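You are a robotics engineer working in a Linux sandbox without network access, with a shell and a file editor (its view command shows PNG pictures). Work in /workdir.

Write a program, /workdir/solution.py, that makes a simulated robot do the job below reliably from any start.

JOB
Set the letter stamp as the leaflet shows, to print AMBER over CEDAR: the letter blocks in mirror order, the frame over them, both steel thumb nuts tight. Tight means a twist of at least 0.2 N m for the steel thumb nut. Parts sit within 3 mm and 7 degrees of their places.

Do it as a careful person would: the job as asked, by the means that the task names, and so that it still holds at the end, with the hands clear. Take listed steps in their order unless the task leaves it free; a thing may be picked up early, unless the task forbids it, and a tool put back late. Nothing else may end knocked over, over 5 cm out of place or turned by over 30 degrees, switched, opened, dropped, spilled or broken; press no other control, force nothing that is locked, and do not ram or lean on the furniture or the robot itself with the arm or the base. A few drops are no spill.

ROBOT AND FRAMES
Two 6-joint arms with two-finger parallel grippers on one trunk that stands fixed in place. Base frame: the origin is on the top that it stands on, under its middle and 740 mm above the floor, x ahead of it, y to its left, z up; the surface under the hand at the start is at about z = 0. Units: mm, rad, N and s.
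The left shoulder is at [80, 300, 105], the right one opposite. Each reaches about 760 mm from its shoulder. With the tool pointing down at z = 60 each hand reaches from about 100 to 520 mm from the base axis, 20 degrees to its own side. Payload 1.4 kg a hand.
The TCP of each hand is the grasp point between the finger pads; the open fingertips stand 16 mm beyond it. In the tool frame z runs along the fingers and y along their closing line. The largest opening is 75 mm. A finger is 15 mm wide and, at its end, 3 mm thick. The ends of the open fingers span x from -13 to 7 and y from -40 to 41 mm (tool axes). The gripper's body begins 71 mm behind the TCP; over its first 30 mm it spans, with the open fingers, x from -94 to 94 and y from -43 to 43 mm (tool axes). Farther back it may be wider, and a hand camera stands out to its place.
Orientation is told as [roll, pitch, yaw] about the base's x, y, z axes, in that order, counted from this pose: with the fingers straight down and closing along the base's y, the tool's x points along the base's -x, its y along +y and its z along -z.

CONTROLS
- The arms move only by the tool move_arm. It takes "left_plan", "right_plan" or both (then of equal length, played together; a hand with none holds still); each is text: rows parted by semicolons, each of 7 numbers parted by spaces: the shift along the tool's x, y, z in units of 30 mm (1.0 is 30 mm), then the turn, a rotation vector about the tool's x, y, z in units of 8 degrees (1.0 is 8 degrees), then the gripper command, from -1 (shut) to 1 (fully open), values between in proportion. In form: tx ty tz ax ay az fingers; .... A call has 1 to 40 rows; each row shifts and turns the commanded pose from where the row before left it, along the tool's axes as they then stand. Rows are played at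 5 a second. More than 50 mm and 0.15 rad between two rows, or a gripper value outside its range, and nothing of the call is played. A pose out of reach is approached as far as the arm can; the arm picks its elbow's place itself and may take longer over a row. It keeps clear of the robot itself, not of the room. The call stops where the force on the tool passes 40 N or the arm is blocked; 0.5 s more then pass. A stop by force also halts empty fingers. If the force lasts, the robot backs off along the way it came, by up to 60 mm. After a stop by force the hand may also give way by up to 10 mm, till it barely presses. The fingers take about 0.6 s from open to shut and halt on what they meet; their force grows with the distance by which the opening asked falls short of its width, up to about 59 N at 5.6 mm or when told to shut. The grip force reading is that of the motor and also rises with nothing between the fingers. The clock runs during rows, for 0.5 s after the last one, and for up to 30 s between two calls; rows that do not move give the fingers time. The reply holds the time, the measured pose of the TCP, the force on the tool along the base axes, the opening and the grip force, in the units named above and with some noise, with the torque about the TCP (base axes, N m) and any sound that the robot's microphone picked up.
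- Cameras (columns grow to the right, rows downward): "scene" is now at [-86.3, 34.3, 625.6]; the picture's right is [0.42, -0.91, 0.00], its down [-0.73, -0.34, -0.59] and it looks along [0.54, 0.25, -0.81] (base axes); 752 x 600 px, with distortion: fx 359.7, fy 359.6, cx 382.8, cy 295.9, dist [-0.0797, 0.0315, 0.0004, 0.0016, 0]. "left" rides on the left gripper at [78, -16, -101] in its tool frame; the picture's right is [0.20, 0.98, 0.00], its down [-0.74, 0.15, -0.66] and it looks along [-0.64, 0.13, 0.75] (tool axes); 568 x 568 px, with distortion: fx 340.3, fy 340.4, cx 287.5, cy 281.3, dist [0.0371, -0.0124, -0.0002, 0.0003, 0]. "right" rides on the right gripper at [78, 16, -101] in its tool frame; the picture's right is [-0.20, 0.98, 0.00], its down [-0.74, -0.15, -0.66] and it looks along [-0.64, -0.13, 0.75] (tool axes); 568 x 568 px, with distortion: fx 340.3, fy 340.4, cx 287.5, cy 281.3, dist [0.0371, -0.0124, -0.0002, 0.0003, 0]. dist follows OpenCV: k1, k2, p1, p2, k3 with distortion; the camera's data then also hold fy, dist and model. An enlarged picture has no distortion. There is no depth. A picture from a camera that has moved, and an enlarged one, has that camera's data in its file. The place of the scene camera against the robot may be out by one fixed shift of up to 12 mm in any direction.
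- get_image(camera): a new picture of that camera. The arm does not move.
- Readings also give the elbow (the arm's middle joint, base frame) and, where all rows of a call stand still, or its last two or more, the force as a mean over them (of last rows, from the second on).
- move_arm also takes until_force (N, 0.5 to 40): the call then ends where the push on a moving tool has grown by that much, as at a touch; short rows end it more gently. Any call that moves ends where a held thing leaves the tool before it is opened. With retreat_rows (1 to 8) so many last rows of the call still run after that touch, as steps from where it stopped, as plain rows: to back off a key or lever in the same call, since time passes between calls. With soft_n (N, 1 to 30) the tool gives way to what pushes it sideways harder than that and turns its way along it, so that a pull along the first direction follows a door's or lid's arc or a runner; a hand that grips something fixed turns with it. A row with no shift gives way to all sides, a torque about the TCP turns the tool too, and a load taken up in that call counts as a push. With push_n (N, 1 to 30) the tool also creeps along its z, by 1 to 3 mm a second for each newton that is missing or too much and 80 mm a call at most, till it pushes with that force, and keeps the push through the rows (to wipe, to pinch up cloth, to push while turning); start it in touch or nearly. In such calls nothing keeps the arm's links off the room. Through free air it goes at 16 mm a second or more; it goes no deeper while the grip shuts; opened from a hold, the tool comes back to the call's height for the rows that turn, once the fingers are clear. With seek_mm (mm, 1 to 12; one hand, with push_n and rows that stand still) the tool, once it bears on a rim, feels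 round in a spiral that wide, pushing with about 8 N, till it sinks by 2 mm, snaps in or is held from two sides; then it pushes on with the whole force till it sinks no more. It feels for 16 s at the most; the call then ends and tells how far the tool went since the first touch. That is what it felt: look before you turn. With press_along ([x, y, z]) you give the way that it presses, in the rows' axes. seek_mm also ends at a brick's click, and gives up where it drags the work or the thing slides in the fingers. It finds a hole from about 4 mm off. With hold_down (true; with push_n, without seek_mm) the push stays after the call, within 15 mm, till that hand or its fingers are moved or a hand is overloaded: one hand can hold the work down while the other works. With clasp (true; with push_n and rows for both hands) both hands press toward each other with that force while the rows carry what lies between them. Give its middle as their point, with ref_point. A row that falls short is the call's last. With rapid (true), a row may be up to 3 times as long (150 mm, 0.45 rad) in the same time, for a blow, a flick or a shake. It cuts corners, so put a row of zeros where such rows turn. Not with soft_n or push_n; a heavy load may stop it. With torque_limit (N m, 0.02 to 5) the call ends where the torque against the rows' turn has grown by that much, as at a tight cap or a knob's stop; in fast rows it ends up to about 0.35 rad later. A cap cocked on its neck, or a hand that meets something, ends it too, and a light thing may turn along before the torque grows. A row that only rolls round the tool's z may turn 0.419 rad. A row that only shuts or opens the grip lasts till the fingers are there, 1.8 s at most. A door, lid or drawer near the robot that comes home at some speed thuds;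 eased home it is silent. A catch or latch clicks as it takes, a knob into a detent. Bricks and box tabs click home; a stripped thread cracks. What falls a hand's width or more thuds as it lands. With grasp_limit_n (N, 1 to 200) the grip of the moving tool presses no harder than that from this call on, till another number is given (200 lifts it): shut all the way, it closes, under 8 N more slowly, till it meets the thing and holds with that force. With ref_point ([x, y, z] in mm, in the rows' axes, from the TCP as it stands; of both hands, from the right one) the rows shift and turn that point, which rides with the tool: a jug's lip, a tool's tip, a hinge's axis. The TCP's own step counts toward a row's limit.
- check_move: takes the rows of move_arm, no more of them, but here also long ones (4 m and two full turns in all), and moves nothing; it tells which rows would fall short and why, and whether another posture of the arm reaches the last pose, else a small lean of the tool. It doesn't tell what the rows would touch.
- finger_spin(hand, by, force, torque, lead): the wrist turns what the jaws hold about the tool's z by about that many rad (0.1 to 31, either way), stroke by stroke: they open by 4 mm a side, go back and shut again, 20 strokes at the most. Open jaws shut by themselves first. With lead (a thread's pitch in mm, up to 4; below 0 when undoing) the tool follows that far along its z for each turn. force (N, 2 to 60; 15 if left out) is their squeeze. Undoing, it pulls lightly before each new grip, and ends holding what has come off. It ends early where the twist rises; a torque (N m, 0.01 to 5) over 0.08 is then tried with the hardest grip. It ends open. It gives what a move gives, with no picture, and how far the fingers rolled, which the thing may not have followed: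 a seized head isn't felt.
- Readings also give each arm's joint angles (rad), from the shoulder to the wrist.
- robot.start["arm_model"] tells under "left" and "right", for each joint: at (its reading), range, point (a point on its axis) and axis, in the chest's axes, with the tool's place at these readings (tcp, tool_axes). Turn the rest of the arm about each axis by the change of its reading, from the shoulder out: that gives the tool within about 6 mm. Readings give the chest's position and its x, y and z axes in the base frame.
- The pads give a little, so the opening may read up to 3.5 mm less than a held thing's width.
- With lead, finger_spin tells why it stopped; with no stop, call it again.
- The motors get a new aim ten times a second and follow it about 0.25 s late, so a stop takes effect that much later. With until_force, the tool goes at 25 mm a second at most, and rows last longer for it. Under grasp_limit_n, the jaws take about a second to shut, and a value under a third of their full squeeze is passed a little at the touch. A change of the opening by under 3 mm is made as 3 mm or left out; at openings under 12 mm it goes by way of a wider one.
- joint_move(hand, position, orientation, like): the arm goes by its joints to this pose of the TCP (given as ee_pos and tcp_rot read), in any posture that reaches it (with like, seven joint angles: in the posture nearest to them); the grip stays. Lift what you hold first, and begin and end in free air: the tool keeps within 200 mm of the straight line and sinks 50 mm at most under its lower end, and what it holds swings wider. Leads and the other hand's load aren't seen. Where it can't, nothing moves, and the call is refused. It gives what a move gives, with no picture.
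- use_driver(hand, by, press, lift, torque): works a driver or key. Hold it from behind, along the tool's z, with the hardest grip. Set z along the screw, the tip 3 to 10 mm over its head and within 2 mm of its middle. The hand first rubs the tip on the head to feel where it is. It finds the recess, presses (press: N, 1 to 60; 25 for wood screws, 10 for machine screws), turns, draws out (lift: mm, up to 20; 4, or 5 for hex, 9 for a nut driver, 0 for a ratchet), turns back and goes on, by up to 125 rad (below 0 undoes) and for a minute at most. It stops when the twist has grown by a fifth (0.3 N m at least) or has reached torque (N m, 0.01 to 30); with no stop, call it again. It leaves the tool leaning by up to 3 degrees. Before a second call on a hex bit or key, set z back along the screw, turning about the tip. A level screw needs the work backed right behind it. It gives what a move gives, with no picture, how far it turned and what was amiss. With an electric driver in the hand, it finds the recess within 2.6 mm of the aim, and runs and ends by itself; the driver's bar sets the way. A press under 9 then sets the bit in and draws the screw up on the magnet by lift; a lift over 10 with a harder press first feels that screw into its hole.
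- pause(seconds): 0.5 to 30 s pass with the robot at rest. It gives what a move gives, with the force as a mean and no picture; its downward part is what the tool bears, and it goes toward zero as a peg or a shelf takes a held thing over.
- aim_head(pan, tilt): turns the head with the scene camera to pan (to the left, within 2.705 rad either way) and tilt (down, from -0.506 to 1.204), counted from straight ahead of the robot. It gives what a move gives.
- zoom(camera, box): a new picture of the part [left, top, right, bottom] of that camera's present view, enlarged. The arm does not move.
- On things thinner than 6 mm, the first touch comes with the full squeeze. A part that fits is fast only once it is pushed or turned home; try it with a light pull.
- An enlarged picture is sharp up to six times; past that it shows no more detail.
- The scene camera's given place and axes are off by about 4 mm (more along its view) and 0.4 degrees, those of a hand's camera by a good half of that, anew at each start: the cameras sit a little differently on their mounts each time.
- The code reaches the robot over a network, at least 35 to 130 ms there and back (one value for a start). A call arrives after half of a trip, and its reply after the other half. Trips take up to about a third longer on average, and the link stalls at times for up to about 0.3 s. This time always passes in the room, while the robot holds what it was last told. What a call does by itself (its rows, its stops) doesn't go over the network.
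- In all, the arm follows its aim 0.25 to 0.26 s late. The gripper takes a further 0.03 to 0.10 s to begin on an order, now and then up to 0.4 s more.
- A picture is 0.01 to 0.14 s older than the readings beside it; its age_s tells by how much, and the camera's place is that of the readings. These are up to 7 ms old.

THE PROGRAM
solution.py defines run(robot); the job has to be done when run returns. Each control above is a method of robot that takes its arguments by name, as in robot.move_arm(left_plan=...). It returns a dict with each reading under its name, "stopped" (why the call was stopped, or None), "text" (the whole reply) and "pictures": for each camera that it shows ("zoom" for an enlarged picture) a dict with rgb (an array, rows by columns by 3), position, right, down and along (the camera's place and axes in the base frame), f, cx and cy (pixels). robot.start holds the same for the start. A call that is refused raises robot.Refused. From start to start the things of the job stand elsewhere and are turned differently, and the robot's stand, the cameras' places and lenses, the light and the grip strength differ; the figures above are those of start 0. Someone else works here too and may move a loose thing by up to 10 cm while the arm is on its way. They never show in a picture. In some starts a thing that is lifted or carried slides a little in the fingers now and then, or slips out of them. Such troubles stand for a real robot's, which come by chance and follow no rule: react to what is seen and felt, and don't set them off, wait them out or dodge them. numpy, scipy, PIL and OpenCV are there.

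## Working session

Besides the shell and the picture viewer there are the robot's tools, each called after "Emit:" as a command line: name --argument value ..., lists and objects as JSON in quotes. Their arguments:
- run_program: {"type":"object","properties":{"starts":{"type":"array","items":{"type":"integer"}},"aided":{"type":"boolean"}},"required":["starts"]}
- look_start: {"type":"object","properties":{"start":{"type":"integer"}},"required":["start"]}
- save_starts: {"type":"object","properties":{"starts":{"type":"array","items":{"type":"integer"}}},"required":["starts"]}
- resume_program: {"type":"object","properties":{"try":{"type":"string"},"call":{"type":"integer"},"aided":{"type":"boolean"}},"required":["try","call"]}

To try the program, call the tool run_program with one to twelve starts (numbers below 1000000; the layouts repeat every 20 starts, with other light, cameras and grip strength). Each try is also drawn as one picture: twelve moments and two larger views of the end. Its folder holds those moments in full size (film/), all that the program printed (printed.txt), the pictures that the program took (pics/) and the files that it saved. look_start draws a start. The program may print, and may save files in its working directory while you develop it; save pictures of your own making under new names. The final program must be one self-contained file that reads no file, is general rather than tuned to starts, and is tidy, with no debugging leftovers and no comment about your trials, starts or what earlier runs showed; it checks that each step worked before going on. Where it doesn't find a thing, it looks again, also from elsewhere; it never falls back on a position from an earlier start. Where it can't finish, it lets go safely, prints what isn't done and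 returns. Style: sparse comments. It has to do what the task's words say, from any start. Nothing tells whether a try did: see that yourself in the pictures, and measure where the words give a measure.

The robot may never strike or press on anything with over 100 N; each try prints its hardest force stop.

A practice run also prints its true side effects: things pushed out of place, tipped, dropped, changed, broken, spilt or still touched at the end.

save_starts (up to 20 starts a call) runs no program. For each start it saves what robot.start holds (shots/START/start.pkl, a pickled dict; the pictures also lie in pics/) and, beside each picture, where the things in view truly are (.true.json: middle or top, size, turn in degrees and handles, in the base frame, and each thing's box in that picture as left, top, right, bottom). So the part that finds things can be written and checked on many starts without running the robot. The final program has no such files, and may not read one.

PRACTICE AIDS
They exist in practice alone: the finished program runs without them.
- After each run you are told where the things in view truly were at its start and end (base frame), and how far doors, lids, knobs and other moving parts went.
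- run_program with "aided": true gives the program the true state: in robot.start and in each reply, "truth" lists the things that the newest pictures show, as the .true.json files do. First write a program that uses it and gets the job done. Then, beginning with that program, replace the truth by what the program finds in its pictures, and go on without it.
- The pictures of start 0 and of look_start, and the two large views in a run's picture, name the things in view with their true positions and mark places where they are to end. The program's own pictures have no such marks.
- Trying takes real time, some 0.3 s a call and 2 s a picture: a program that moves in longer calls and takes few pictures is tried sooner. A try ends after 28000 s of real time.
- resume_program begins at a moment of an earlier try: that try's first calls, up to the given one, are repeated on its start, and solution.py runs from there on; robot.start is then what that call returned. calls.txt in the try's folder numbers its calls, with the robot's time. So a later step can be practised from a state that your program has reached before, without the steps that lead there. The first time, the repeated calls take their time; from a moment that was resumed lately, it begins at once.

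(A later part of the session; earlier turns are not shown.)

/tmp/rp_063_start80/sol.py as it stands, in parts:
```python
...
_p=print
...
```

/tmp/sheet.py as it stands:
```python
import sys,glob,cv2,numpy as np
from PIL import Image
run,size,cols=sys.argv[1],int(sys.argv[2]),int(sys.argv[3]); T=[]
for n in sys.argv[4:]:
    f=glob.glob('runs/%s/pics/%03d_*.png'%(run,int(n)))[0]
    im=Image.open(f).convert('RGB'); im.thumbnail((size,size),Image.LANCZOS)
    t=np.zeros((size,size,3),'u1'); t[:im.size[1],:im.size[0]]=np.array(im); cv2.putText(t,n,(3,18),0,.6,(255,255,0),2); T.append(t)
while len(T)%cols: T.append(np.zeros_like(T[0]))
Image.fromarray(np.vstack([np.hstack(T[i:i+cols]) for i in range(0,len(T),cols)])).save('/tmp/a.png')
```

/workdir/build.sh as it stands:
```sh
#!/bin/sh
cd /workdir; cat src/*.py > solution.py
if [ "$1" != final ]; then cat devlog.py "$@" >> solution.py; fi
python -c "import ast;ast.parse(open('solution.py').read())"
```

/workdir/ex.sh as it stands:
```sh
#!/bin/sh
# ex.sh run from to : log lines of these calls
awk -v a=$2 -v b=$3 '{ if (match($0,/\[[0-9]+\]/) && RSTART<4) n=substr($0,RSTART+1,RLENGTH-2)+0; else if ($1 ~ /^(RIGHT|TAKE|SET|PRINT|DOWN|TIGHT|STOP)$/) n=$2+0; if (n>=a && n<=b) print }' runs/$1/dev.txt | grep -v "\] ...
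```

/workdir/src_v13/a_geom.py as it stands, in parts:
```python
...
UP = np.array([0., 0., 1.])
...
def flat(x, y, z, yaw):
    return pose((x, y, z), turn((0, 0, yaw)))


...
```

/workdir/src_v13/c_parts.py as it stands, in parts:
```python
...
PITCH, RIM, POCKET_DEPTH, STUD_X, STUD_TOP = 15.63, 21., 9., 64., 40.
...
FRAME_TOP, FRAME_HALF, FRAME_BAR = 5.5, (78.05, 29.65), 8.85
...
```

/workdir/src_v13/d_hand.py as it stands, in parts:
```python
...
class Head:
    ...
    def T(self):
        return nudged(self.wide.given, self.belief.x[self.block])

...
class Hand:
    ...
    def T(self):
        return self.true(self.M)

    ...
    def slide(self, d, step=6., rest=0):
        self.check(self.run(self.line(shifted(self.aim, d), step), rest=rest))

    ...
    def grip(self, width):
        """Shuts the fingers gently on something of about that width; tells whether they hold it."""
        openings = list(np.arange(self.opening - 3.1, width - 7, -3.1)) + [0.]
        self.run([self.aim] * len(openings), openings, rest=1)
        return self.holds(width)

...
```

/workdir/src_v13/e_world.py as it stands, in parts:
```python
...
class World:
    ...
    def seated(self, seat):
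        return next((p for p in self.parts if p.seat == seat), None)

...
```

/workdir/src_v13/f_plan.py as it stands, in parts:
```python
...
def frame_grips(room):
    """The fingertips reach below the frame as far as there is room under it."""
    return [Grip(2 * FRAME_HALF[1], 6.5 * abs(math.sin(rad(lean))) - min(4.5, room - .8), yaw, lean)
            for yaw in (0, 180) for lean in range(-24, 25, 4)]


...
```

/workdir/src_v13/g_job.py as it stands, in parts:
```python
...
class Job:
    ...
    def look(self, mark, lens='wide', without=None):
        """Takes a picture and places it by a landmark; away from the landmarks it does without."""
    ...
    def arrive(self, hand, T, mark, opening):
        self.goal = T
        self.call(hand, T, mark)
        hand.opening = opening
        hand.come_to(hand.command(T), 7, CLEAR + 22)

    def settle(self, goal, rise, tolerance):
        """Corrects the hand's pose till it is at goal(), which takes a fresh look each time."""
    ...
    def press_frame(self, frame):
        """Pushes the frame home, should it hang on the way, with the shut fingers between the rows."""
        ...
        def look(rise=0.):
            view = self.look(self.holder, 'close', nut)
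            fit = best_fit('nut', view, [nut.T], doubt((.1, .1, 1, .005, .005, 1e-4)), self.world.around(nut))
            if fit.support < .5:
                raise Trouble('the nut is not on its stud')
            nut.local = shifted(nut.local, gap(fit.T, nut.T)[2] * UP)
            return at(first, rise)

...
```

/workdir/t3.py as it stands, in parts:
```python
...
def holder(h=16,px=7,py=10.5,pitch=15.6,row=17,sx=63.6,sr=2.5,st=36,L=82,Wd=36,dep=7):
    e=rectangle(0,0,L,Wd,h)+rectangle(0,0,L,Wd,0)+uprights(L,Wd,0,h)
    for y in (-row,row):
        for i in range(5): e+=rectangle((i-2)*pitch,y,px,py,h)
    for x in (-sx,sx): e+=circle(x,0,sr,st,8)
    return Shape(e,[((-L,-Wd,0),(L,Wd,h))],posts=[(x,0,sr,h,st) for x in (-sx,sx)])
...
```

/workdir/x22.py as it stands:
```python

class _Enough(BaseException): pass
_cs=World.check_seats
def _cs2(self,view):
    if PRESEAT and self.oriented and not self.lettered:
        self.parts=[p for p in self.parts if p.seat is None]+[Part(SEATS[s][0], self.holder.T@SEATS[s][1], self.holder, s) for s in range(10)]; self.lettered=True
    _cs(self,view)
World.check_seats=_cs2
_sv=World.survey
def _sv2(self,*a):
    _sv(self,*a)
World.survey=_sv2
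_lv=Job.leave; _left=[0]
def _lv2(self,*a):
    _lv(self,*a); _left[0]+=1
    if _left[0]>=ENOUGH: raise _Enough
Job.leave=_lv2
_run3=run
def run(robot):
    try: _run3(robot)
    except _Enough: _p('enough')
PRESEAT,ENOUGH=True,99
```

View /tmp/a.png

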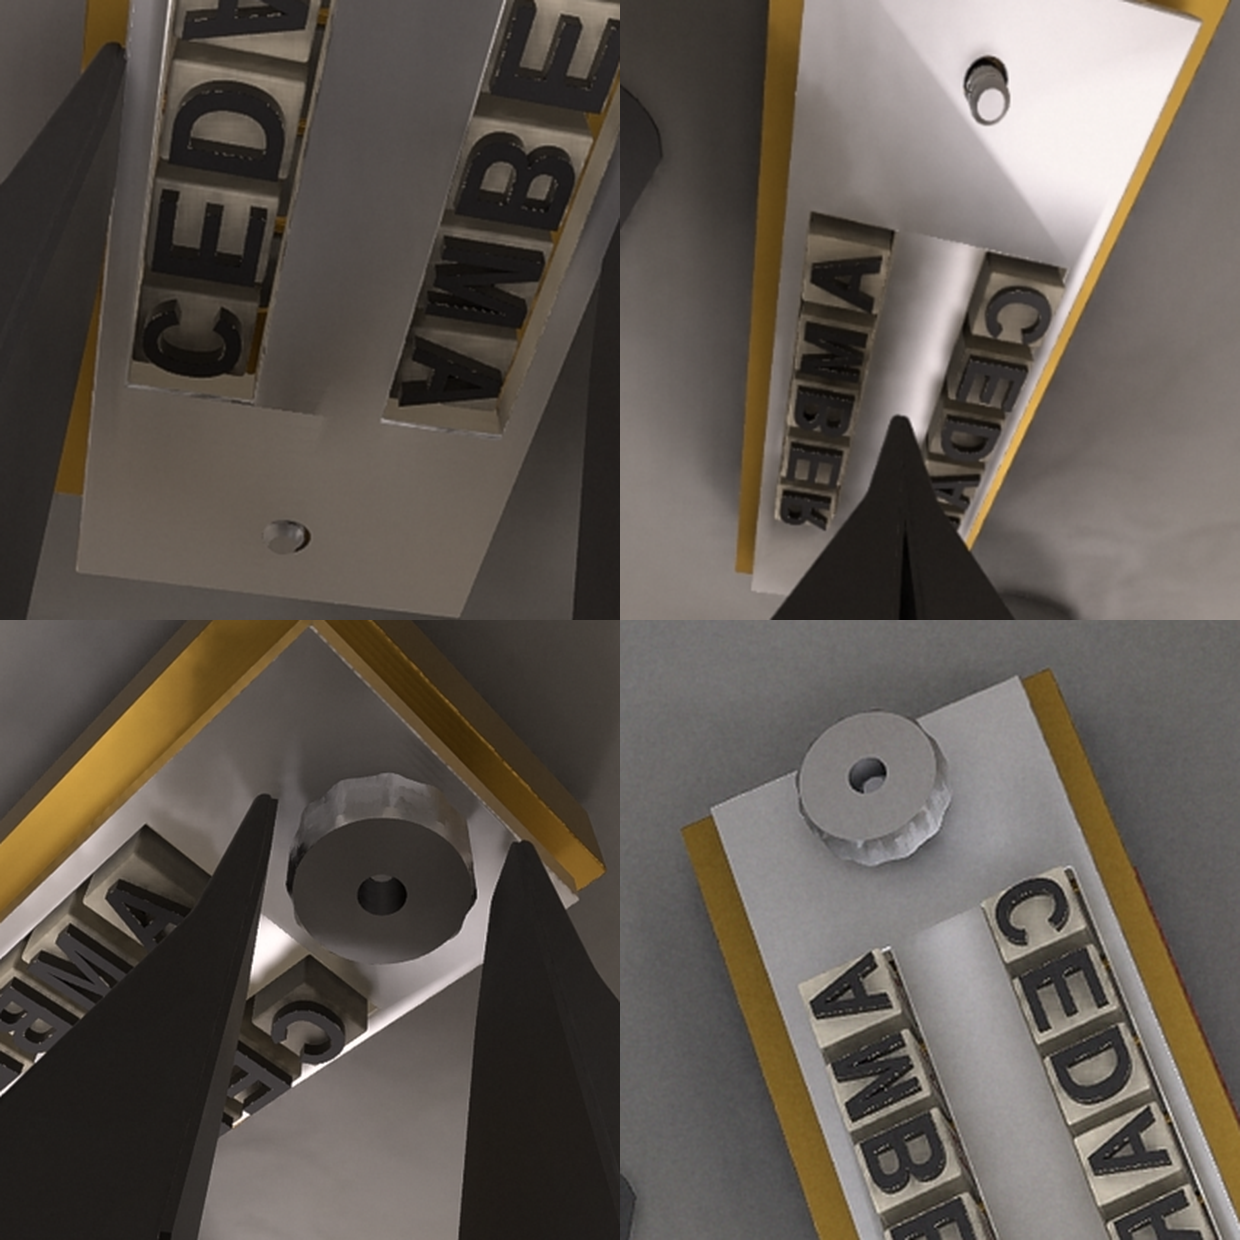

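```bash
cd /workdir && grep -n "class Letter" -A14 src/c_parts.py | cut -c1-150; sed -n 140,260p src/c_parts.py | cut -c1-150
```

```text
36:class Letter(Shape):
37-    """A letter block: a foot, a narrower body and on it the black letter in mirror image."""
38-
39-    FACE = np.array([(x, y, LETTER_TOP) for x in np.arange(-6, 6.1, .6) for y in np.arange(-6.9, 7, .6)])
40-
41-    def __init__(self, outlines):
42-        half = [(9.9, .35), (9.95, 8.4), (7.4, 8.5), (7.4, LETTER_TOP - .2)]
43-        profile = half + [(-y, z) for y, z in half[::-1]]
44-        edges = [((-6.45, y, z), (6.45, y, z)) for y, z in profile]
45-        for x in (-6.45, 6.45):
46-            edges += loop([(x, y, z) for y, z in profile])
47-        boxes = [((-6.45, -9.9, .35), (6.45, 9.9, 8.4)), ((-6.45, -7.4, .35), (6.45, 7.4, LETTER_TOP - .2))]
48-        spots = grid((-6.5, 6.5), (0,), 12, -1) + grid((0,), (-10, 10), 4, -1) + grid((0,), (0,), GLYPH_TOP, -1)
49-        super().__init__(edges, boxes, spots=spots)
50-        self.top = GLYPH_TOP
    edges = rectangle(0, 0, 82, 36, RIM) + rectangle(0, 0, 82, 36, 5) + uprights(82, 36, 5, RIM)
    for _, y in ROWS:
        for i in range(5):
            edges += rectangle((i - 2) * PITCH, y, 7, 10.5, RIM)
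    for x in (-STUD_X, STUD_X):
        edges += circle(x, 0, 3, STUD_TOP, 8)
    spots = (grid(np.linspace(-77, 77, 10), (-32, 32), RIM, 1) + grid((-77, -47, 47, 77), (-18, 0, 18), RIM, 1)
             + grid(np.linspace(-77, 77, 6), (-43, 43), RIM, -1) + grid((-89, 89), np.linspace(-30, 30, 6), RIM, -1))
    return Shape(edges, [((-82, -36, 5), (82, 36, RIM))], [(x, 0, 3, RIM, STUD_TOP) for x in (-STUD_X, STUD_X)], spots)


def frame_shape():
    (x, y), z = FRAME_HALF, FRAME_TOP
    edges = rectangle(0, 0, x, y, z) + rectangle(0, 0, x, y, 0)
    for s in (-1, 1):
        edges += rectangle(0, s * 17.05, 38.7, 8.2, z) + circle(s * STUD_X, 0, 3.3, z, 10)
    boxes = [((-x, -y, 0), (-38.7, y, z)), ((38.7, -y, 0), (x, y, z)), ((-x, -FRAME_BAR, 0), (x, FRAME_BAR, z)),
             ((-x, -y, 0), (x, -25.25, z)), ((-x, 25.25, 0), (x, y, z))]
    spots = grid((-72, -48, 48, 72), (-22, 22), z, -1) + grid((-45, -15, 15, 45), (0,), z, -1)
    return Shape(edges, boxes, spots=spots)


def nut_shape():
    edges = circle(0, 0, NUT_RADIUS - .1, NUT_TOP, 16) + circle(0, 0, 3.15, NUT_TOP, 8)
    ribs = (0, 0, NUT_RADIUS + .3, NUT_BOSS + .4, NUT_TOP)
    boxes = [((-a, -b, ribs[3]), (a, b, NUT_TOP)) for a, b in ((8.4, 8.4), (11, 4.5), (4.5, 11))]
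    return Shape(edges, boxes, [ribs], grid((-6, 6), (-6, 6), NUT_TOP, -1))


def fallen_letter_shape():
    """Any letter block in any pose, with its origin in its middle."""
    spots = [(x, y, z, 1) for z in (11, 16, 21) for x, y in itertools.product((-6.5, 6.5), (-5, 0, 5))]
    spots += [(x, y, z, 1) for z in (10, 22) for x, y in itertools.product((-4.5, 0, 4.5), (-7.5, 7.5))]
    spots += grid((-6.5, 6.5), (-7, 0, 7), 4, 1) + grid((-4, 0, 4), (-10, 10), 4, 1)
    spots += grid((-4, 0, 4), (-7, -2, 2, 7), .3, 1) + grid((-4, -1.5, 1.5, 4), (-5, 0, 5), GLYPH_TOP + .1, -1)
    letter = LETTERS['A'].rough
    return Shape.joined([(Shape(letter.edges, letter.boxes, spots=spots), pose((0, 0, -MIDDLE['letter'])))])


def fallen_nut_shape():
    """A nut in any pose, with its origin in the middle of its head."""
    half = (NUT_TOP - NUT_BOSS) / 2
    posts = [(0, 0, NUT_RADIUS, -half, half), (0, 0, BOSS_RADIUS, -half - NUT_BOSS, -half)]
    edges, boxes, frames = [], [], []
    for _, _, r, z0, z1 in posts:
        edges += circle(0, 0, r, z0) + circle(0, 0, r, z1)
        boxes += [((-.97 * r, -.2 * r, z0), (.97 * r, .2 * r, z1))] * 8
        frames += [flat(0, 0, 0, a) for a in np.arange(8) * math.pi / 8]
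    edges += circle(0, 0, 3, half, 8) + circle(0, 0, 3, -half - NUT_BOSS, 8)
    rings = ((5, half), (9.5, half), (NUT_RADIUS, 0), (9.5, -half), (5, -half - NUT_BOSS))
    return Shape(edges, boxes, posts, [(*p, 1) for r, z in rings for p, _ in circle(0, 0, r, z, 12)], frames)


def dark_end(name, view, T):
    """How well the dark in a picture agrees with the bore of a fallen nut or the top of a fallen letter, up to 1."""
    eye = apply(inv(T), view.T[:3, 3])
    if name == 'fallen nut':
        z = (NUT_TOP if eye[2] > 0 else 0) - MIDDLE['nut']
        rings = np.array([circle(0, 0, r, z, 8) for r in (1.2, 5)])[:, :, 0]
        inner, outer = np.median(view.sample(view.grey, view.project(apply(T, rings))), axis=1)
        return float(np.clip((outer - inner) / .35, 0, 1)) if abs(eye[2]) > .3 * norm(eye) else .8
    P = FALLEN[name].spots[FALLEN[name].visible(FALLEN[name].spots[:, :3], view, T, None)]
    uv = view.project(apply(T, P[:, :3]))
    red = view.sample(view.tone[..., 0], uv)
    dark = red < red.max(initial=0) - .85
    top = dark[P[:, 3] < 0]
    return max(0., 1 - 5 * dark[P[:, 3] > 0].sum() / (len(P) + 1)) * (min(1., 4 * top.mean()) if len(top) > 9 else 1.)


def attitudes(step, spins):
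    """Turns that point a part's axis every way, step rad apart."""
    return [turn(heading * UP) @ turn((0, tilt, 0)) @ turn((spin - heading) * UP)
            for tilt in np.linspace(0, math.pi, round(math.pi / step) + 1)
            for heading in np.linspace(0, 2 * math.pi, max(1, round(2 * math.pi * math.sin(tilt) / step)), False)
            for spin in spins]


def lying(*ways):
    """Turns that tip a part onto a face and then turn it through a span about the upright, both in degrees."""
    return [turn(rad(yaw) * UP) @ turn(np.radians(tip)) for tip, span in ways for yaw in range(0, span, 30)]


def tray_shape():
    x, y = TRAY_HALF
    spots = grid(np.linspace(-140, 140, 8), (-70, -33, 14, 70), TRAY_FLOOR, 1)
    for out, z, sign in ((-2.5, 11, 1), (2.5, 0, -1), (8, 0, -1)):
        spots += grid(np.linspace(-150, 150, 9), (-y - out, y + out), z, sign)
        spots += grid((-x - out, x + out), np.linspace(-80, 80, 9), z, sign)
    boxes = [((-x, -y, 1.4), (5 - x, y, 11)), ((x - 5, -y, 1.4), (x, y, 11)), ((-x, -y, 1.4), (x, 5 - y, 11)),
             ((-x, y - 5, 1.4), (x, y, 11)), ((-x, -y, 1.4), (x, y, TRAY_FLOOR))]
    return Shape(rectangle(0, 0, x, y, 11) + rectangle(0, 0, x, y, 1.4), boxes, spots=spots)


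def finger_shape(opening):
    """The outlines of the open fingers as their own camera sees them."""
    back = np.array([(7.3, 2.2, TIP - 1), (7.9, 6.8, -14), (8.85, 16.6, -40)])
    pad = np.array([(7, 0, TIP), (-5.7, 0, TIP), (-34.2, 0, -25)])
    lines = [(line + (0, opening / 2, 0)) * (1, s, 1) for line in (back, pad) for s in (-1, 1)]
    return Shape([edge for line in lines for edge in zip(line, line[1:])])


def finger_hulls(opening):
    sections = [[(x, y + opening / 2, z) for x in xs for y in (0, thick)] for xs, thick, z in
                (((-5.7, 7.3), 2.5, TIP), ((-26.5, 7.9), 6.8, -14), ((-56, 11), 25, -55))]
    hulls = [np.array(a + b) * (1, s, 1) for a, b in zip(sections, sections[1:]) for s in (-1, 1)]
    return hulls + [box_corners((-70, -62, -95), (18, 62, -56))]


LETTERS = {name: Letter(outlines) for name, outlines in GLYPHS.items()}
HOLDER, FRAME, NUT, TRAY = holder_shape(), frame_shape(), nut_shape(), tray_shape()
RAIL_BARS = Shape(boxes=[((x - 5, -35, 0), (x + 5, 31, RAILS)) for x in (-55, 55)])
STUDS = Shape(boxes=[((x - 4, -4, 0), (x + 4, 4, STUD_TOP)) for x in (-STUD_X, STUD_X)])
TABLE = Shape(boxes=[((-999, -999, -99), (999, 999, 0))])
FALLEN = {'fallen letter': fallen_letter_shape(), 'fallen nut': fallen_nut_shape()}
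SHAPES = dict(LETTERS, frame=FRAME, nut=NUT, **FALLEN)
ATTITUDES = {'fallen letter': attitudes(rad(25), np.radians(range(0, 180, 30))), 'fallen nut': attitudes(rad(20), (0,))}
RESTING = {'fallen letter': lying(((0, 0, 0), 180), ((180, 0, 0), 180), ((0, 90, 0), 360), ((99, 0, 0), 360)),
           'fallen nut': lying(((0, 0, 0), 1), ((180, 0, 0), 1), ((0, 90, 0), 360))}
SEATS = [(name, flat((i - 2) * PITCH, y, RIM - POCKET_DEPTH, 0))
         for word, y in ROWS for i, name in enumerate(word[::-1])]
SEATS += [('frame', flat(0, 0, RIM + .4, 0))] + [('nut', flat(x, 0, NUT_SEAT, 0)) for x in (-STUD_X, STUD_X)]
```

```bash
cd /workdir && grep -n "def check_seat" -B1 -A62 src/e_world.py | cut -c1-150; grep -n "def frame_grips" -A16 src/f_plan.py; cat /tmp/nz.py
```

```text
276-
277:    def check_seat(self, seat, view):
278-        """Looks whether its part sits in a seat of the holder, and notes what it finds.
279-        The frame and the nuts may still be some way up their studs."""
280-        name, T = SEATS[seat][0], self.holder.T @ SEATS[seat][1]
281-        self.parts = [p for p in self.parts if p.seat != seat]
282-        rises, spread, bar, slack = {'nut': ((0, 2.5, 5, 7.5), (.2, .2, 2, .01, .01, 1e-4), .6, 3),
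283-                                     'frame': ((0, 3, 6), (.5, .5, 1.5, .01, .01, .005), .7, 4)
284-                                     }.get(name, ((0,), (.4, .4, 1, .01, .01, .02), .85, 3))
285-        shape = SHAPES[name]
286-        fit = best_fit(name, view, [shifted(T, z * UP) for z in rises], doubt(spread, T), self.around())
287-        rise = np.clip(gap(fit.T, T)[2], 0, rises[-1])
288-        astray = abs(apply(fit.T, shape.edges) - apply(T, shape.edges) - rise * UP).max()
289-        if name in LETTERS and shape.likeness(view, fit.T) > .5:
290-            bar = .7
291-        if fit.support > bar and fit.count > 12 and astray < slack:
292-            self.parts.append(Part(name, shifted(T, rise * UP * (rise > 2.5 or name == 'nut')), self.holder, seat))
293-        return fit
294-
295-    # finding things
296-
297-    def rests(self, name, T, eye):
298-        """The poses in which a part looks as at T and has something under it."""
299-        ray = eye - apply(T, (0, 0, SHAPES[name].top))
300-        on_holder = (RIM, *{'frame': (STUD_TOP,), 'nut': (NUT_SEAT,)}.get(name, (NUT_SEAT, RIM - POCKET_DEPTH)))
301-        for z in (0., TRAY_FLOOR, RAILS, *on_holder):
302-            U = shifted(T, ray * (z - T[2, 3]) / ray[2])
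303-            if self.holder.outside(U[:3, 3]) < 0:
304-                levels = on_holder
305-            elif name == 'frame' and max(abs(apply(inv(self.tray.T), U[:3, 3])[:2] - RAILS_AT) - (45, 35)) < 0:
306-                levels = (RAILS,)
307-            else:
308-                levels = (TRAY_FLOOR,) if self.tray.outside(U[:3, 3]) < 0 else (0.,)
309-            if z in levels:
310-                yield U
311-
312-    def identify(self, guesses, view, part=None):
313-        """The name and pose that fit best among some guesses for one part, if any fits well."""
314-        best, others = (0., None), self.around(part)
315-        for rank, (name, T) in enumerate(guesses):
316-            covariance = doubt((2, 2, .05, 1e-4, 1e-4, 1e-4 if name == 'nut' else .1))
317-            level = flat(*T[:3, 3], yaw_of(T))
318-            fit = best_fit(name, view, list(self.rests(name, level, view.T[:3, 3])) or [level], covariance, others)
319-            fit = best_fit(name, view, [fit.T], covariance, others)
320-            if name == 'frame' and fit.support < .85:
321-                aslant = frame_aslant(view, T, fit.T, others)
322-                fit = aslant if aslant.support > fit.support + .05 else fit
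323-            likeness, front = 1., 0.
324-            if name in LETTERS:
325-                likeness, front = SHAPES[name].likeness(view, fit.T), SHAPES[name].front(view, fit.T, others)
326-            if name == 'nut':
327-                upended = [shifted(fit.T, z * UP) @ pose(R=turn((math.pi, 0, 0))) for z in (5.6, MIDDLE['nut'])]
328-                likeness = dark_end('fallen nut', view, shifted(fit.T, MIDDLE['nut'] * UP))
329-                likeness *= best_fit('fallen nut', view, upended, covariance, others).support < fit.support
330-            expected = part is not None and name == part.name and norm(gap(fit.T, part.T)[3:]) < .5
331-            if expected and fit.support > .86:
332-                likeness = max(likeness, .75)
333-            if fit.support > .74 and fit.count > (50 if name == 'frame' else 20) and likeness > .55:
334-                score = likeness + fit.support + .1 * expected + .15 * front
335-                best = max(best, (score, (name, fit.T)), key=lambda b: b[0])
336-            elif fit.support < .55 and name in LETTERS and rank == 0:
337-                break
338-        return best[1]
339-
--
514-
515:    def check_seats(self, view):
516-        """Once all the letters have been seen in their pockets, the frame may hide them."""
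517-        for seat in range(10 * self.lettered, len(SEATS)):
518-            self.check_seat(seat, view)
519-        self.lettered = all(map(self.seated, range(10)))
520-
521-    def tiles(self):
522-        """Places to look at: the tray and the holder first, then the table round them."""
523-        first = list(apply(self.tray.T, [(-80, 0, 20), (80, 0, 20)])) + [apply(self.holder.T, (0, 0, 20))]
524-        rest = [np.array([x, y, 20.]) for x in range(130, 600, 150) for y in range(-375, 400, 150)]
525-        return first + sorted(rest, key=lambda p: min(self.tray.outside(p), self.holder.outside(p)))
526-
527-    def survey(self, pan, tilt):
528-        """Finds everything anew with the scene camera."""
529-        wide = self.head.aim(pan, tilt)
530-        self.parts = [p for p in self.parts if p.seat is not None or p is self.held()]
531-        self.locate(self.tray, wide)
532-        if self.leaflet is None:
533-            self.leaflet = self.tray.T @ pose((0, 100, 0))
534-        view = self.locate(self.holder, wide)
535-        if not self.oriented:
536-            self.orient(view)
537-        self.check_seats(view)
538-        views = []
539-        for i, middle in enumerate(self.tiles()):
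540-            if (i < 2 or self.missing() and (i < 3 or not self.fallen())) and wide.shows(wide.project(middle), 30):
541-                views.append((self.head.zoom(middle[None], 120), middle))
542-                self.gather(*views[-1], 95)
543-            if i > 1 and views:
544-                self.gather_fallen(views)
545-                views = []
546-        if not self.spares:
547-            self.spares = {p.name: p.local for p in self.parts
548-                           if p.base is self.tray and p.name in LETTERS and p.name not in self.wanted()}
549-        self.map_clutter(self.head.place(wide))
550-
551-    def map_clutter(self, view):
552-        """Takes every outline outside the job's things for the top of something low, and of something tall.
553-        For each height it maps how far a place is from these things."""
554-        for mark in (self.tray, self.holder):
555-            view.cover(mark.corners(45, 4), 3)
556-        for part in self.parts:
557-            view.cover(apply(part.T, part.shape.edges.reshape(-1, 3)), 6)
558-        tone = cv2.GaussianBlur(view.tone, (0, 0), .8)
559-        slopes = [cv2.Sobel(tone, cv2.CV_32F, *o, scale=1 / 8) for o in ((1, 0), (0, 1))]
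560-        steep = np.linalg.norm(np.concatenate(slopes, 2), axis=2)
561-        v, u = np.nonzero((steep > .06) & (view.free > 0))
562-        for z in (LOW, TALL):
563-            P = view.on_level(np.c_[u, v], z)
564-            local, filled = apply(inv(self.tray.T), P), np.zeros((MAP_SIZE, MAP_SIZE), np.uint8)
565-            filled[map_cells(P[(local[:, 1] < 0) | (abs(local[:, 0]) > 165)])] = 1
566-            filled = cv2.morphologyEx(filled, cv2.MORPH_CLOSE, cv2.getStructuringElement(cv2.MORPH_ELLIPSE, (5, 5)))
567-            _, labels, stats, _ = cv2.connectedComponentsWithStats(filled)
568-            filled &= stats[labels, cv2.CC_STAT_AREA] > 5
569-            outside, inside = (cv2.distanceTransform(a, cv2.DIST_L2, 5) for a in (1 - filled, filled))
570-            self.clutter[z] = (outside - inside) * MAP_CELL
571-
572-    def off_clutter(self, P):
573-        """How far the points P stay from the clutter, beside or above it; below 0 they are in it."""
574-        return min(np.maximum(beside[map_cells(P)], P[:, 2] - z + 8).min() for z, beside in self.clutter.items())
575-
576-    def before_leaflet(self, P):
577-        """How far points lie in front of the leaflet, which leans back behind the tray."""
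33:def frame_grips(room):
34-    """The fingertips reach below the frame as far as there is room under it."""
35-    return [Grip(2 * FRAME_HALF[1], 6.5 * abs(math.sin(rad(lean))) - min(4.5, room - .8), yaw, lean)
36-            for yaw in (0, 180) for lean in range(-24, 25, 4)]
37-
38-
39-def fallen_grips(name):
40-    """Grips from all round, each with the tilt from which the part still drops onto its foot."""
41-    for lean, depth in itertools.product(range(-180, 180, 5), (5.5, 3.5, 1.5)):
42-        steep = abs(lean) <= 70
43-        if kind(name) == 'nut':
44-            ways = [(25.4, 0., yaw, 24) for yaw in range(0, 360, 20)]
45-        else:
46-            ways = ([(15, 3.5 + depth / 4, yaw, 18) if steep else (20, -5., yaw, 18) for yaw in (0, 180)]
47-                    + [(13, 2. * steep, yaw, 28) for yaw in (90, 270)])
48-        for width, height, yaw, tilt in ways:
49-            grip = Grip(width, height, yaw, lean, 0., depth)
import pickle,sys,glob,re,numpy as np
for run in sys.argv[1:]:
    F=pickle.load(open('runs/%s/fits.pkl'%run,'rb')); t=open('runs/%s/dev.txt'%run).read()
    S=[(int(m[1]),m[2]!='None') for m in re.finditer(r'\[(\d+)\] stroke (\w+)',t)]
    out=[]
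    for i,st in S:
        f=[f for f in F if f[0]<i][-1]
        if f[5] is None: continue
        n=min((T for n,T in f[4] if n=='nut'),key=lambda T:np.linalg.norm((T[:3,3]-f[5][:3,3])[:2]))
        out.append('%.1f%s'%(n[2,3]-27.2,'!'*st))
    print(run[-2:],' '.join(out))
```

```bash
cd /workdir && sed -n 286,312p runs/067_start119/calls.txt | tr '\n' ';'; cat > y10.py <<'EOF'

def _tr(robot,tag):
    r=robot.get_image(camera='scene')
    for t in r['truth']:
        if any(k in str(t.get('name')) for k in ('frame','holder')): _p(tag,t)
def run(robot):
    _tr(robot,'now')
    robot.pause(seconds=5)
    _tr(robot,'5 s later')
EOF
./build.sh y10.py
```

```text
286 634.0 s zoom;287 637.6 s move_arm;288 637.8 s get_image;289 638.0 s zoom;290 641.6 s move_arm;291 641.7 s get_image;292 641.9 s zoom;293 645.2 s move_arm;294 646.9 s move_arm;295 648.9 s move_arm;296 649.1 s get_image;297 658.1 s move_arm;298 662.0 s move_arm;299 662.1 s get_image;300 665.7 s move_arm;301 665.9 s get_image;302 668.9 s move_arm;303 669.1 s get_image;304 672.0 s move_arm;305 673.1 s move_arm;306 675.1 s move_arm;307 675.2 s get_image;308 682.6 s move_arm;309 682.7 s get_image;310 685.9 s move_arm;311 686.0 s get_image;312 687.7 s move_arm;
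```

Emit:
resume_program --try "067_start119" --call 296 --aided true

```text
start 119: the program ran to its end; ended at 655 s after 3 calls; force stops 0; side effects: none; picture: runs/068_start119/film.png
truly, at the start (base frame, mm): brass letter holder middle [92.0, 133.0, 21.0], turned 31.0 degrees; letter a middle [327.0, 158.0, 19.0], turned -92.0 degrees; letter a middle [325.0, 116.0, 19.0], turned -92.0 degrees; letter b middle [324.0, 74.0, 19.0], turned -92.0 degrees; letter c middle [322.0, 32.0, 19.0], turned -92.0 degrees; letter d middle [320.0, -10.0, 19.0], turned -92.0 degrees; letter e middle [319.0, -52.0, 19.0], turned -92.0 degrees; letter e middle [317.0, -94.0, 19.0], turned -92.0 degrees; letter m middle [280.0, 76.0, 19.0], turned -92.0 degrees; letter r middle [276.0, -8.0, 19.0], turned -92.0 degrees; letter r middle [275.0, -50.0, 19.0], turned -92.0 degrees; locking frame middle [382.0, 90.0, 21.0], turned -92.0 degrees; steel thumb nut middle [378.0, -28.0, 14.0], turned 88.0 degrees; steel thumb nut middle [376.0, -86.0, 14.0], turned 88.0 degrees; end cup middle [373.0, -260.0, 11.0], turned -90.0 degrees; mould pipe middle [383.0, -175.0, 50.0], turned -90.0 degrees
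truly, at the end (base frame, mm): brass letter holder middle [92.0, 133.0, 21.0], turned 31.0 degrees; letter a middle [110.0, 164.0, 25.0], turned 32.0 degrees; letter a middle [87.0, 110.0, 25.0], turned 30.0 degrees; letter b middle [83.0, 148.0, 25.0], turned 30.0 degrees; letter c middle [128.0, 134.0, 25.0], turned 31.0 degrees; letter d middle [100.0, 118.0, 25.0], turned 30.0 degrees; letter e middle [114.0, 126.0, 25.0], turned 31.0 degrees; letter e middle [70.0, 139.0, 25.0], turned 31.0 degrees; letter m middle [96.0, 155.0, 25.0], turned 31.0 degrees; letter r middle [56.0, 132.0, 25.0], turned 31.0 degrees; letter r middle [73.0, 103.0, 25.0], turned 31.0 degrees; locking frame middle [92.0, 133.0, 28.0], turned 31.0 degrees; steel thumb nut middle [378.0, -28.0, 14.0], turned 88.0 degrees; steel thumb nut middle [376.0, -86.0, 14.0], turned 88.0 degrees; end cup middle [283.0, -260.0, 11.0], turned -90.0 degrees; end cup middle [193.0, -260.0, 11.0], turned -90.0 degrees
now {'name': 'brass letter holder', 'centre': [92.0, 133.0, 21.0], 'size': [164.0, 72.0, 41.0], 'yaw': 31.0, 'tilt': 0, 'foot_top_z': [0.0, 41.0]}
now {'name': 'locking frame', 'centre': [92.0, 133.0, 28.0], 'size': [156.0, 59.0, 6.0], 'yaw': 31.0, 'tilt': 0, 'foot_top_z': [25.0, 31.0]}
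5 s later {'name': 'brass letter holder', 'centre': [92.0, 133.0, 21.0], 'size': [164.0, 72.0, 41.0], 'yaw': 31.0, 'tilt': 0, 'foot_top_z': [0.0, 41.0]}
5 s later {'name': 'locking frame', 'centre': [92.0, 133.0, 28.0], 'size': [156.0, 59.0, 6.0], 'yaw': 31.0, 'tilt': 0, 'foot_top_z': [25.0, 31.0]}
```

```bash
cd /workdir && for r in runs/06[34]_* runs/05[0-6]_* runs/04[5-9]_*; do [ -f $r/dev.txt ] && echo "$(basename $r | cut -c10-): $(grep -B1 '^SET [0-9]* frame' $r/dev.txt | grep 'seat 10' | sed 's/.*True \[//; s/.*False \[/F /; s/\].*//' | awk '{printf "%s(%s,%s) ", $3,$4,$5}')"; done | awk 'NF>1' | paste - - | cut -c1-170 | head -60
```

```text
77: -0.01(0.37,0.15) 0.58(0.13,0.37) 	78: 0.81(-0.11,-0.23) 1.17(0.38,-0.2) 
79: 0.57(-0.32,-0.05) 0.6(0.21,-0.33) 	80: 0.75(-0.28,-0.09) 0.36(-0.15,-0.11) 
81: 0.27(0.29,-0.09) -0.65(-0.32,-0.56) 	82: 2.74(-1.23,0.04) 2.35(-1.29,0.02) 
83: 0.33(-0.27,-0.3) 0.64(-0.37,-0.31) 	84: 0.15(-0.04,-0.31) 0.49(-0.19,-0.19) 
85: 0.16(0.07,-0.36) -0.11(0.14,-0.25) 	86: 0.21(-0.22,-0.02) 0.88(-0.24,0.27) 
87: 0.03(-0.17,0.22) 0.1(0.07,-0.22) 	88: 0.07(0.17,0.09) 0.51(0.49,0.04) 
103: 0.12(-0.22,-0.27) 0.25(-0.2,-0.19) 	89: -0.(-0.36,-0.2) 0.38(-0.38,-0.09) 
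90: 0.35(-0.03,-0.18) 0.05(0.16,-0.2) 	91: 0.41(0.15,-0.27) 0.54(0.06,-0.07) 
92: 4.35(-0.53,-0.18) 0.57(-0.45,-0.24) 	93: 0.24(0.19,-0.17) 0.12(0.03,-0.14) 
94: 0.23(-0.04,-0.37) 0.3(0.01,-0.19) 	95: -0.1(-0.16,-0.1) -0.14(-0.21,-0.15) 
96: 4.05(-0.37,-0.05) 0.1(-0.26,0.02) 	97: -0.13(-0.34,-0.05) 0.9(0.06,0.4) 
98: 0.51(-0.06,-0.19) 1.02(0.17,-0.19) 	99: -0.02(0.32,-0.3) 0.19(0.36,-0.19) 
62: 0.95(0.19,0.1) 0.67(-0.3,0.1) 	63: 0.83(-0.28,-0.22) 0.71(-0.3,-0.44) 
64: 0.42(-0.19,-0.15) 0.52(-0.03,-0.13) 	65: 1.06(0.01,-0.06) 0.92(0.08,-0.15) 
66: 0.13(-0.24,-0.01) 0.33(-0.13,-0.12) 	67: 2.5(-0.28,1.65) 2.86(0.23,0.53) 
68: 0.06(0.12,0.07) -0.17(0.13,0.31) 	69: 0.35(-0.12,0.12) 0.17(-0.03,-0.02) 
70: 1.2(0.12,0.01) 0.4(0.31,0.34) 	71: 4.82(0.05,-0.02) 4.74(-0.02,0.29) 0.89(-0.27,-0.08) 
74: 0.53(-0.01,-0.42) 0.98(-0.26,-0.49) 	76: -0.03(-0.36,0.08) -0.25(-0.,-0.14) 
68: 3.74(-0.4,0.18) 	63: 0.34(-0.55,-0.48) 
64: 4.54(0.68,-0.69) 	62: 0.65(0.,0.1) 
51: 0.64(0.28,-0.06) 	49: 0.4(-0.38,0.09) -0.(-0.34,-0.07) 
50: 0.99(0.08,-0.14) 1.05(0.05,-0.57) 	51: 0.87(0.22,-0.38) 0.32(0.07,-0.14) 
52: 4.7(-0.36,-0.11) 4.72(-0.41,0.1) 0.93(-0.16,-0.14) 	53: 2.91(-1.36,-0.) 0.95(0.37,-0.17) 
54: 0.57(0.1,-0.32) 1.08(-0.03,-0.36) 	55: 0.19(0.38,0.05) 0.24(0.24,0.05) 
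56: 3.11(-1.5,0.27) 2.7(-0.91,0.32) 	57: -0.19(-0.,-0.3) -0.08(0.31,0.09) 
58: 1.07(-0.05,-0.13) 1.69(0.54,0.02) 	59: 0.21(0.31,-0.01) 0.08(0.01,0.49) 
60: 0.46(-0.26,0.04) 0.21(-0.09,-0.02) 	72: 0.7(-0.09,-0.14) 0.53(-0.2,-0.23) 
73: 0.92(0.18,-0.14) 0.48(0.18,-0.23) 	75: 0.02(-0.34,-0.13) -0.37(-0.21,-0.31) 
```

Emit:
resume_program --try "067_start119" --call 307 --aided true

```text
start 119: the program ran to its end; ended at 681 s after 3 calls; force stops 0; side effects: none; picture: runs/069_start119/film.png
truly, at the start (base frame, mm): brass letter holder middle [92.0, 133.0, 21.0], turned 31.0 degrees; letter a middle [327.0, 158.0, 19.0], turned -92.0 degrees; letter a middle [325.0, 116.0, 19.0], turned -92.0 degrees; letter b middle [324.0, 74.0, 19.0], turned -92.0 degrees; letter c middle [322.0, 32.0, 19.0], turned -92.0 degrees; letter d middle [320.0, -10.0, 19.0], turned -92.0 degrees; letter e middle [319.0, -52.0, 19.0], turned -92.0 degrees; letter e middle [317.0, -94.0, 19.0], turned -92.0 degrees; letter m middle [280.0, 76.0, 19.0], turned -92.0 degrees; letter r middle [276.0, -8.0, 19.0], turned -92.0 degrees; letter r middle [275.0, -50.0, 19.0], turned -92.0 degrees; locking frame middle [382.0, 90.0, 21.0], turned -92.0 degrees; steel thumb nut middle [378.0, -28.0, 14.0], turned 88.0 degrees; steel thumb nut middle [376.0, -86.0, 14.0], turned 88.0 degrees; end cup middle [373.0, -260.0, 11.0], turned -90.0 degrees; mould pipe middle [383.0, -175.0, 50.0], turned -90.0 degrees
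truly, at the end (base frame, mm): brass letter holder middle [92.0, 133.0, 21.0], turned 31.0 degrees; letter a middle [110.0, 164.0, 25.0], turned 32.0 degrees; letter a middle [87.0, 110.0, 25.0], turned 30.0 degrees; letter b middle [83.0, 148.0, 25.0], turned 30.0 degrees; letter c middle [128.0, 134.0, 25.0], turned 31.0 degrees; letter d middle [100.0, 118.0, 25.0], turned 30.0 degrees; letter e middle [114.0, 126.0, 25.0], turned 31.0 degrees; letter e middle [70.0, 139.0, 25.0], turned 31.0 degrees; letter m middle [96.0, 155.0, 25.0], turned 31.0 degrees; letter r middle [56.0, 132.0, 25.0], turned 31.0 degrees; letter r middle [73.0, 103.0, 25.0], turned 31.0 degrees; locking frame middle [92.0, 133.0, 28.0], turned 31.0 degrees; steel thumb nut middle [378.0, -28.0, 14.0], turned 88.0 degrees; steel thumb nut middle [376.0, -86.0, 14.0], turned 88.0 degrees; end cup middle [283.0, -260.0, 11.0], turned -90.0 degrees; end cup middle [193.0, -260.0, 11.0], turned -90.0 degrees
now {'name': 'brass letter holder', 'centre': [92.0, 133.0, 21.0], 'size': [164.0, 72.0, 41.0], 'yaw': 31.0, 'tilt': 0, 'foot_top_z': [0.0, 41.0]}
now {'name': 'locking frame', 'centre': [92.0, 133.0, 28.0], 'size': [156.0, 59.0, 6.0], 'yaw': 31.0, 'tilt': 0, 'foot_top_z': [25.0, 31.0]}
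5 s later {'name': 'brass letter holder', 'centre': [92.0, 133.0, 21.0], 'size': [164.0, 72.0, 41.0], 'yaw': 31.0, 'tilt': 0, 'foot_top_z': [0.0, 41.0]}
5 s later {'name': 'locking frame', 'centre': [92.0, 133.0, 28.0], 'size': [156.0, 59.0, 6.0], 'yaw': 31.0, 'tilt': 0, 'foot_top_z': [25.0, 31.0]}
```

```bash
cd /workdir && cat > y11.py <<'EOF'

def _fr(hand,tag):
    t=[t for t in hand.reply.get('truth',[]) if 'frame' in t['name']]
    h=[t for t in hand.reply.get('truth',[]) if 'holder' in t['name']]
    _p(tag,'z %.1f'%hand.T[2,3],'F',hand.reply[hand.side+'_wrist_force'],[(x['foot_top_z'],x['centre'][2]) for x in t],[(x['centre'][:2],x['yaw']) for x in h])
def _press(self,frame):
    leg = self.planner.leg(frame, frame.T, [frame.T], frame_grips(.8), self.hand); hand=leg.hand
    def goal():
        self.look(self.holder, without=frame)
        return self.holder.T @ above
    above = flat(0, 0, RIM + FRAME_TOP + 18, 0) @ leg.grip.T
    _p(hand.side,'lean',leg.grip.lean)
    self.arrive(hand, self.holder.T @ above, self.holder, 0)
    miss = self.settle(goal, 6, 2)
    hand.slide((0, 0, miss[2] - 12), 2, rest=2); _fr(hand,'0')
    for i in range(9):
        hand.slide(-3*UP,1.5,rest=2); _fr(hand,str(3*i+3))
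        if hand.push>28: break
    hand.slide(40*UP,5,rest=2); self.look(self.holder); _fr(hand,'end')
    raise _Enough
Job.press_frame=_press
EOF
./build.sh x22.py y11.py
```

```text
(no output)
```

Emit:
resume_program --try "067_start119" --call 307 --aided true

```text
start 119: the program ran to its end; ended at 1895 s after 594 calls; force stops 1, the hardest at 43 N; side effects: none; picture: runs/070_start119/film.png
truly, at the start (base frame, mm): brass letter holder middle [92.0, 133.0, 21.0], turned 31.0 degrees; letter a middle [327.0, 158.0, 19.0], turned -92.0 degrees; letter a middle [325.0, 116.0, 19.0], turned -92.0 degrees; letter b middle [324.0, 74.0, 19.0], turned -92.0 degrees; letter c middle [322.0, 32.0, 19.0], turned -92.0 degrees; letter d middle [320.0, -10.0, 19.0], turned -92.0 degrees; letter e middle [319.0, -52.0, 19.0], turned -92.0 degrees; letter e middle [317.0, -94.0, 19.0], turned -92.0 degrees; letter m middle [280.0, 76.0, 19.0], turned -92.0 degrees; letter r middle [276.0, -8.0, 19.0], turned -92.0 degrees; letter r middle [275.0, -50.0, 19.0], turned -92.0 degrees; locking frame middle [382.0, 90.0, 21.0], turned -92.0 degrees; steel thumb nut middle [378.0, -28.0, 14.0], turned 88.0 degrees; steel thumb nut middle [376.0, -86.0, 14.0], turned 88.0 degrees; end cup middle [373.0, -260.0, 11.0], turned -90.0 degrees; mould pipe middle [383.0, -175.0, 50.0], turned -90.0 degrees
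truly, at the end (base frame, mm): brass letter holder middle [92.0, 134.0, 21.0], turned 30.0 degrees; letter a middle [110.0, 164.0, 25.0], turned 31.0 degrees; letter a middle [87.0, 111.0, 25.0], turned 30.0 degrees; letter b middle [83.0, 148.0, 25.0], turned 30.0 degrees; letter c middle [128.0, 135.0, 25.0], turned 30.0 degrees; letter d middle [100.0, 119.0, 25.0], turned 30.0 degrees; letter e middle [114.0, 127.0, 25.0], turned 30.0 degrees; letter e middle [70.0, 140.0, 25.0], turned 30.0 degrees; letter m middle [97.0, 157.0, 25.0], turned 30.0 degrees; letter r middle [56.0, 133.0, 25.0], turned 30.0 degrees; letter r middle [73.0, 103.0, 25.0], turned 30.0 degrees; locking frame middle [92.0, 134.0, 24.0], turned 30.0 degrees; steel thumb nut middle [147.0, 166.0, 35.0], turned 35.0 degrees; steel thumb nut middle [36.0, 101.0, 35.0], turned -23.0 degrees; cross divider middle [246.0, 440.0, 29.0], turned -90.0 degrees; cross divider middle [280.0, 440.0, 29.0], turned -90.0 degrees
Looking again: a letter is not seen under the frame
left lean -16
0 z 48.1 F [1.0, -1.6, 2.3] [([25.0, 31.0], 28.0)] [([92.0, 133.0], 31.0)]
3 z 47.6 F [0.3, 0.3, 12.9] [([25.0, 31.0], 28.0)] [([92.0, 133.0], 31.0)]
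6 z 45.6 F [0.0, 1.2, 20.2] [([25.0, 31.0], 28.0)] [([92.0, 133.0], 31.0)]
9 z 44.1 F [-1.8, 3.4, 26.3] [([25.0, 31.0], 28.0)] [([92.0, 133.0], 31.0)]
Looking again: the left hand stopped: stopped in row 4 (left hand): the force on the tool passed its limit at 43 N (the readi
Done: the stamp is set and both nuts are tight.
calls 595 pics 150
```

```bash
cd /workdir && ./ex.sh 070_start119 30 140 120 | grep "seat 10\|PRINT\|SET\|STOP\|TAKE" | head -14; ./py /tmp/nz.py 070_start119; ./py /tmp/sheet.py 067_start119 520 3 290 299 305 310 314 319 2>&1 | tail -1;  ls runs/067_start119/pics/*.png | xargs -n1 basename | awk -F_ '$1>270 && $1<325' | tr '\n' ' '
```

```text
 STOP 38 stopped in row 4 (left hand): the force on the tool passed its limit at 43 N 
PRINT 38 Looking again: the left hand stopped: stopped in row 4 (left hand): the force on the tool passed its limit at 4
 [47] seat 10 frame True [0.23 0.04 2.27 0.15 -0.52 0.06] 0.97 392 
TAKE 51 nut right lean 7
SET 73 nut
19 6.3 6.3 6.1 6.0 5.6 5.6 5.5 5.3 5.0 5.0 4.8 4.6 4.5 4.3 4.1 4.0 3.8 3.6 3.4 3.3 3.2 3.0 2.9 2.5 2.4 2.3 2.2 2.1 1.9 1.7 1.6 1.4 1.3 1.1 0.9 0.7 0.6 0.4! 7.8 7.6 7.4 7.2 7.2 7.1 6.9 6.7 6.5 6.4 6.3 6.2 6.0 6.0 5.8 5.4 5.5 5.4 5.3 5.1 4.8 4.9 4.6 4.6 4.4 4.3 4.1 3.9 4.0 3.8 3.5 3.5 3.3 3.2 3.2 3.0 2.8 2.6 2.6 2.6 2.6 2.4 2.1 2.0 1.9!
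IndexError: list index out of range
276_right.png 278_right.png 281_right.png 282_zoom.png 285_right.png 286_zoom.png 288_zoom.png 290_zoom.png 293_zoom.png 295_zoom.png 298_zoom.png 306_scene.png 307_zoom.png 308_zoom.png 309_zoom.png 310_zoom.png 312_left.png 314_left.png 316_left.png 319_left.png 324_left.png 
```

```bash
cd /workdir && ./py /tmp/sheet.py 067_start119 600 2 282 286 293 298
```

```text
(no output)
```

View /tmp/a.png

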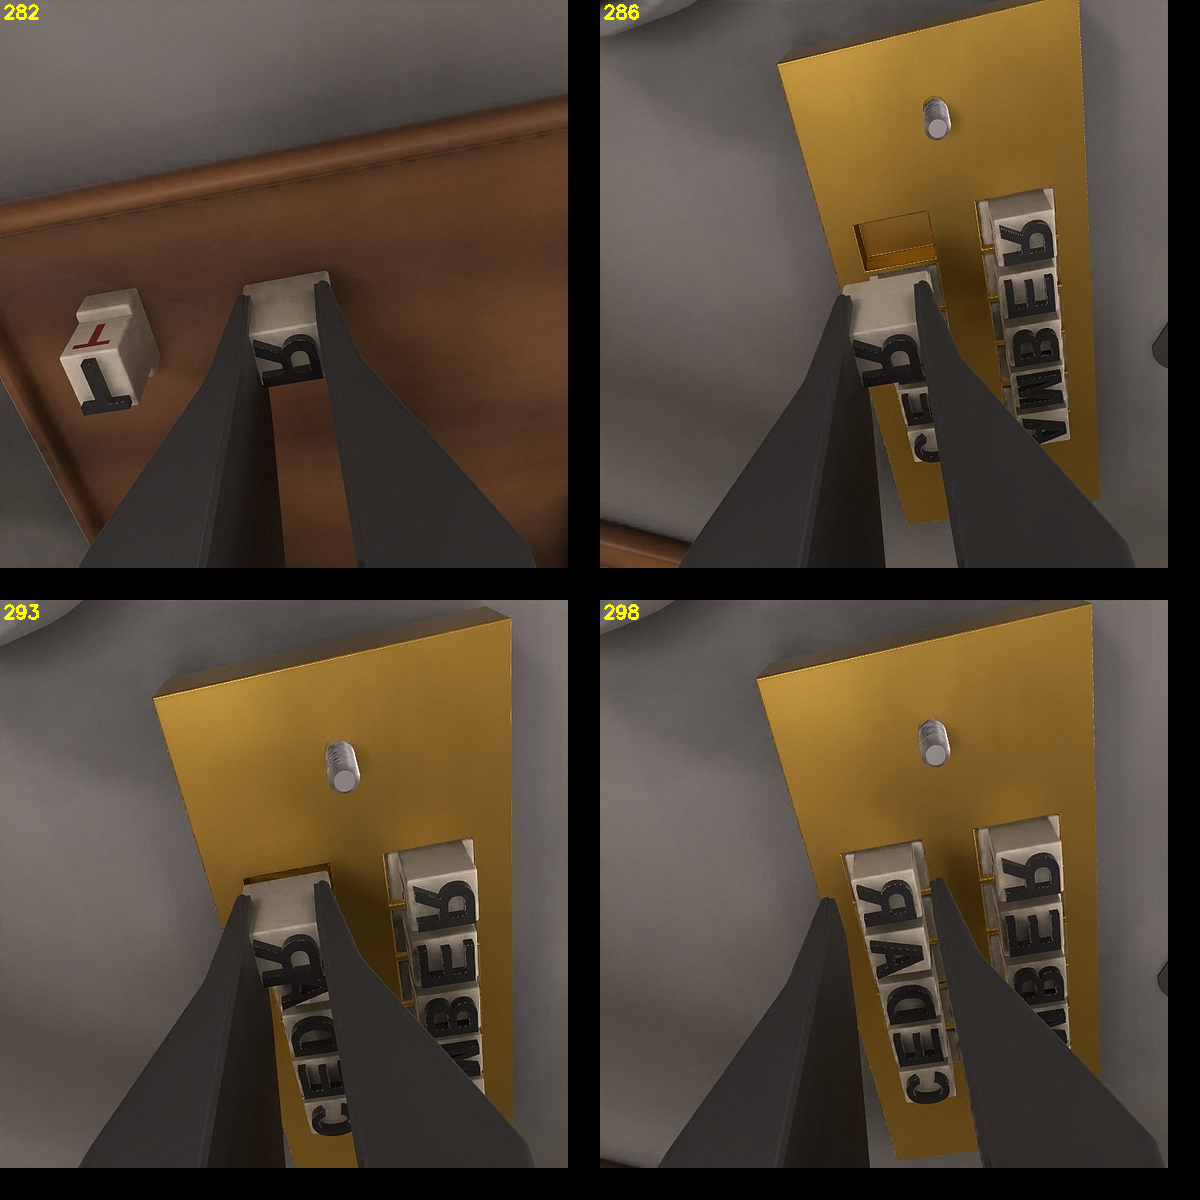

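```bash
cd /workdir && cat > y11.py <<'EOF'

def _fr(hand,tag):
    t=[t for t in hand.reply.get('truth',[]) if 'frame' in t['name']]
    h=[t for t in hand.reply.get('truth',[]) if 'holder' in t['name']]
    _p(tag,'at',hand.M[:3,3].round(1),'F',hand.reply[hand.side+'_wrist_force'],[(x['foot_top_z'],x['centre'][2]) for x in t],[(x['centre'][:2],x['yaw']) for x in h])
def _press(self,frame):
    leg = self.planner.leg(frame, frame.T, [frame.T], frame_grips(.8), self.hand); hand=leg.hand
    def goal():
        self.look(self.holder, without=frame)
        return self.holder.T @ above
    above = flat(0, 0, RIM + FRAME_TOP + 18, 0) @ leg.grip.T
    self.arrive(hand, self.holder.T @ above, self.holder, 0)
    miss = self.settle(goal, 6, 2)
    hand.slide((0, 0, miss[2] - 10), 2, rest=2); _fr(hand,'0')
    hand.slide(-5*UP,1.5,rest=2); _fr(hand,'touch')
    H=self.holder.T
    for a in (3,5):
      for k in (1,0):
        for d in (a,-2*a,a):
            hand.slide(d*H[:3,k],1.5,rest=1); _fr(hand,'%s%+d'%('xy'[k],d))
    hand.slide(40*UP,5,rest=2); self.look(self.holder); _fr(hand,'end')
    raise _Enough
Job.press_frame=_press
_ts=Job.take_stock
def _ts2(self,a):
    _ts(self,a)
    if not self.world.lettered: _ts(self,a)
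    if self.world.seated(10): self.press_frame(self.world.seated(10))
Job.take_stock=_ts2
EOF
./build.sh x22.py y11.py
```

```text
(no output)
```

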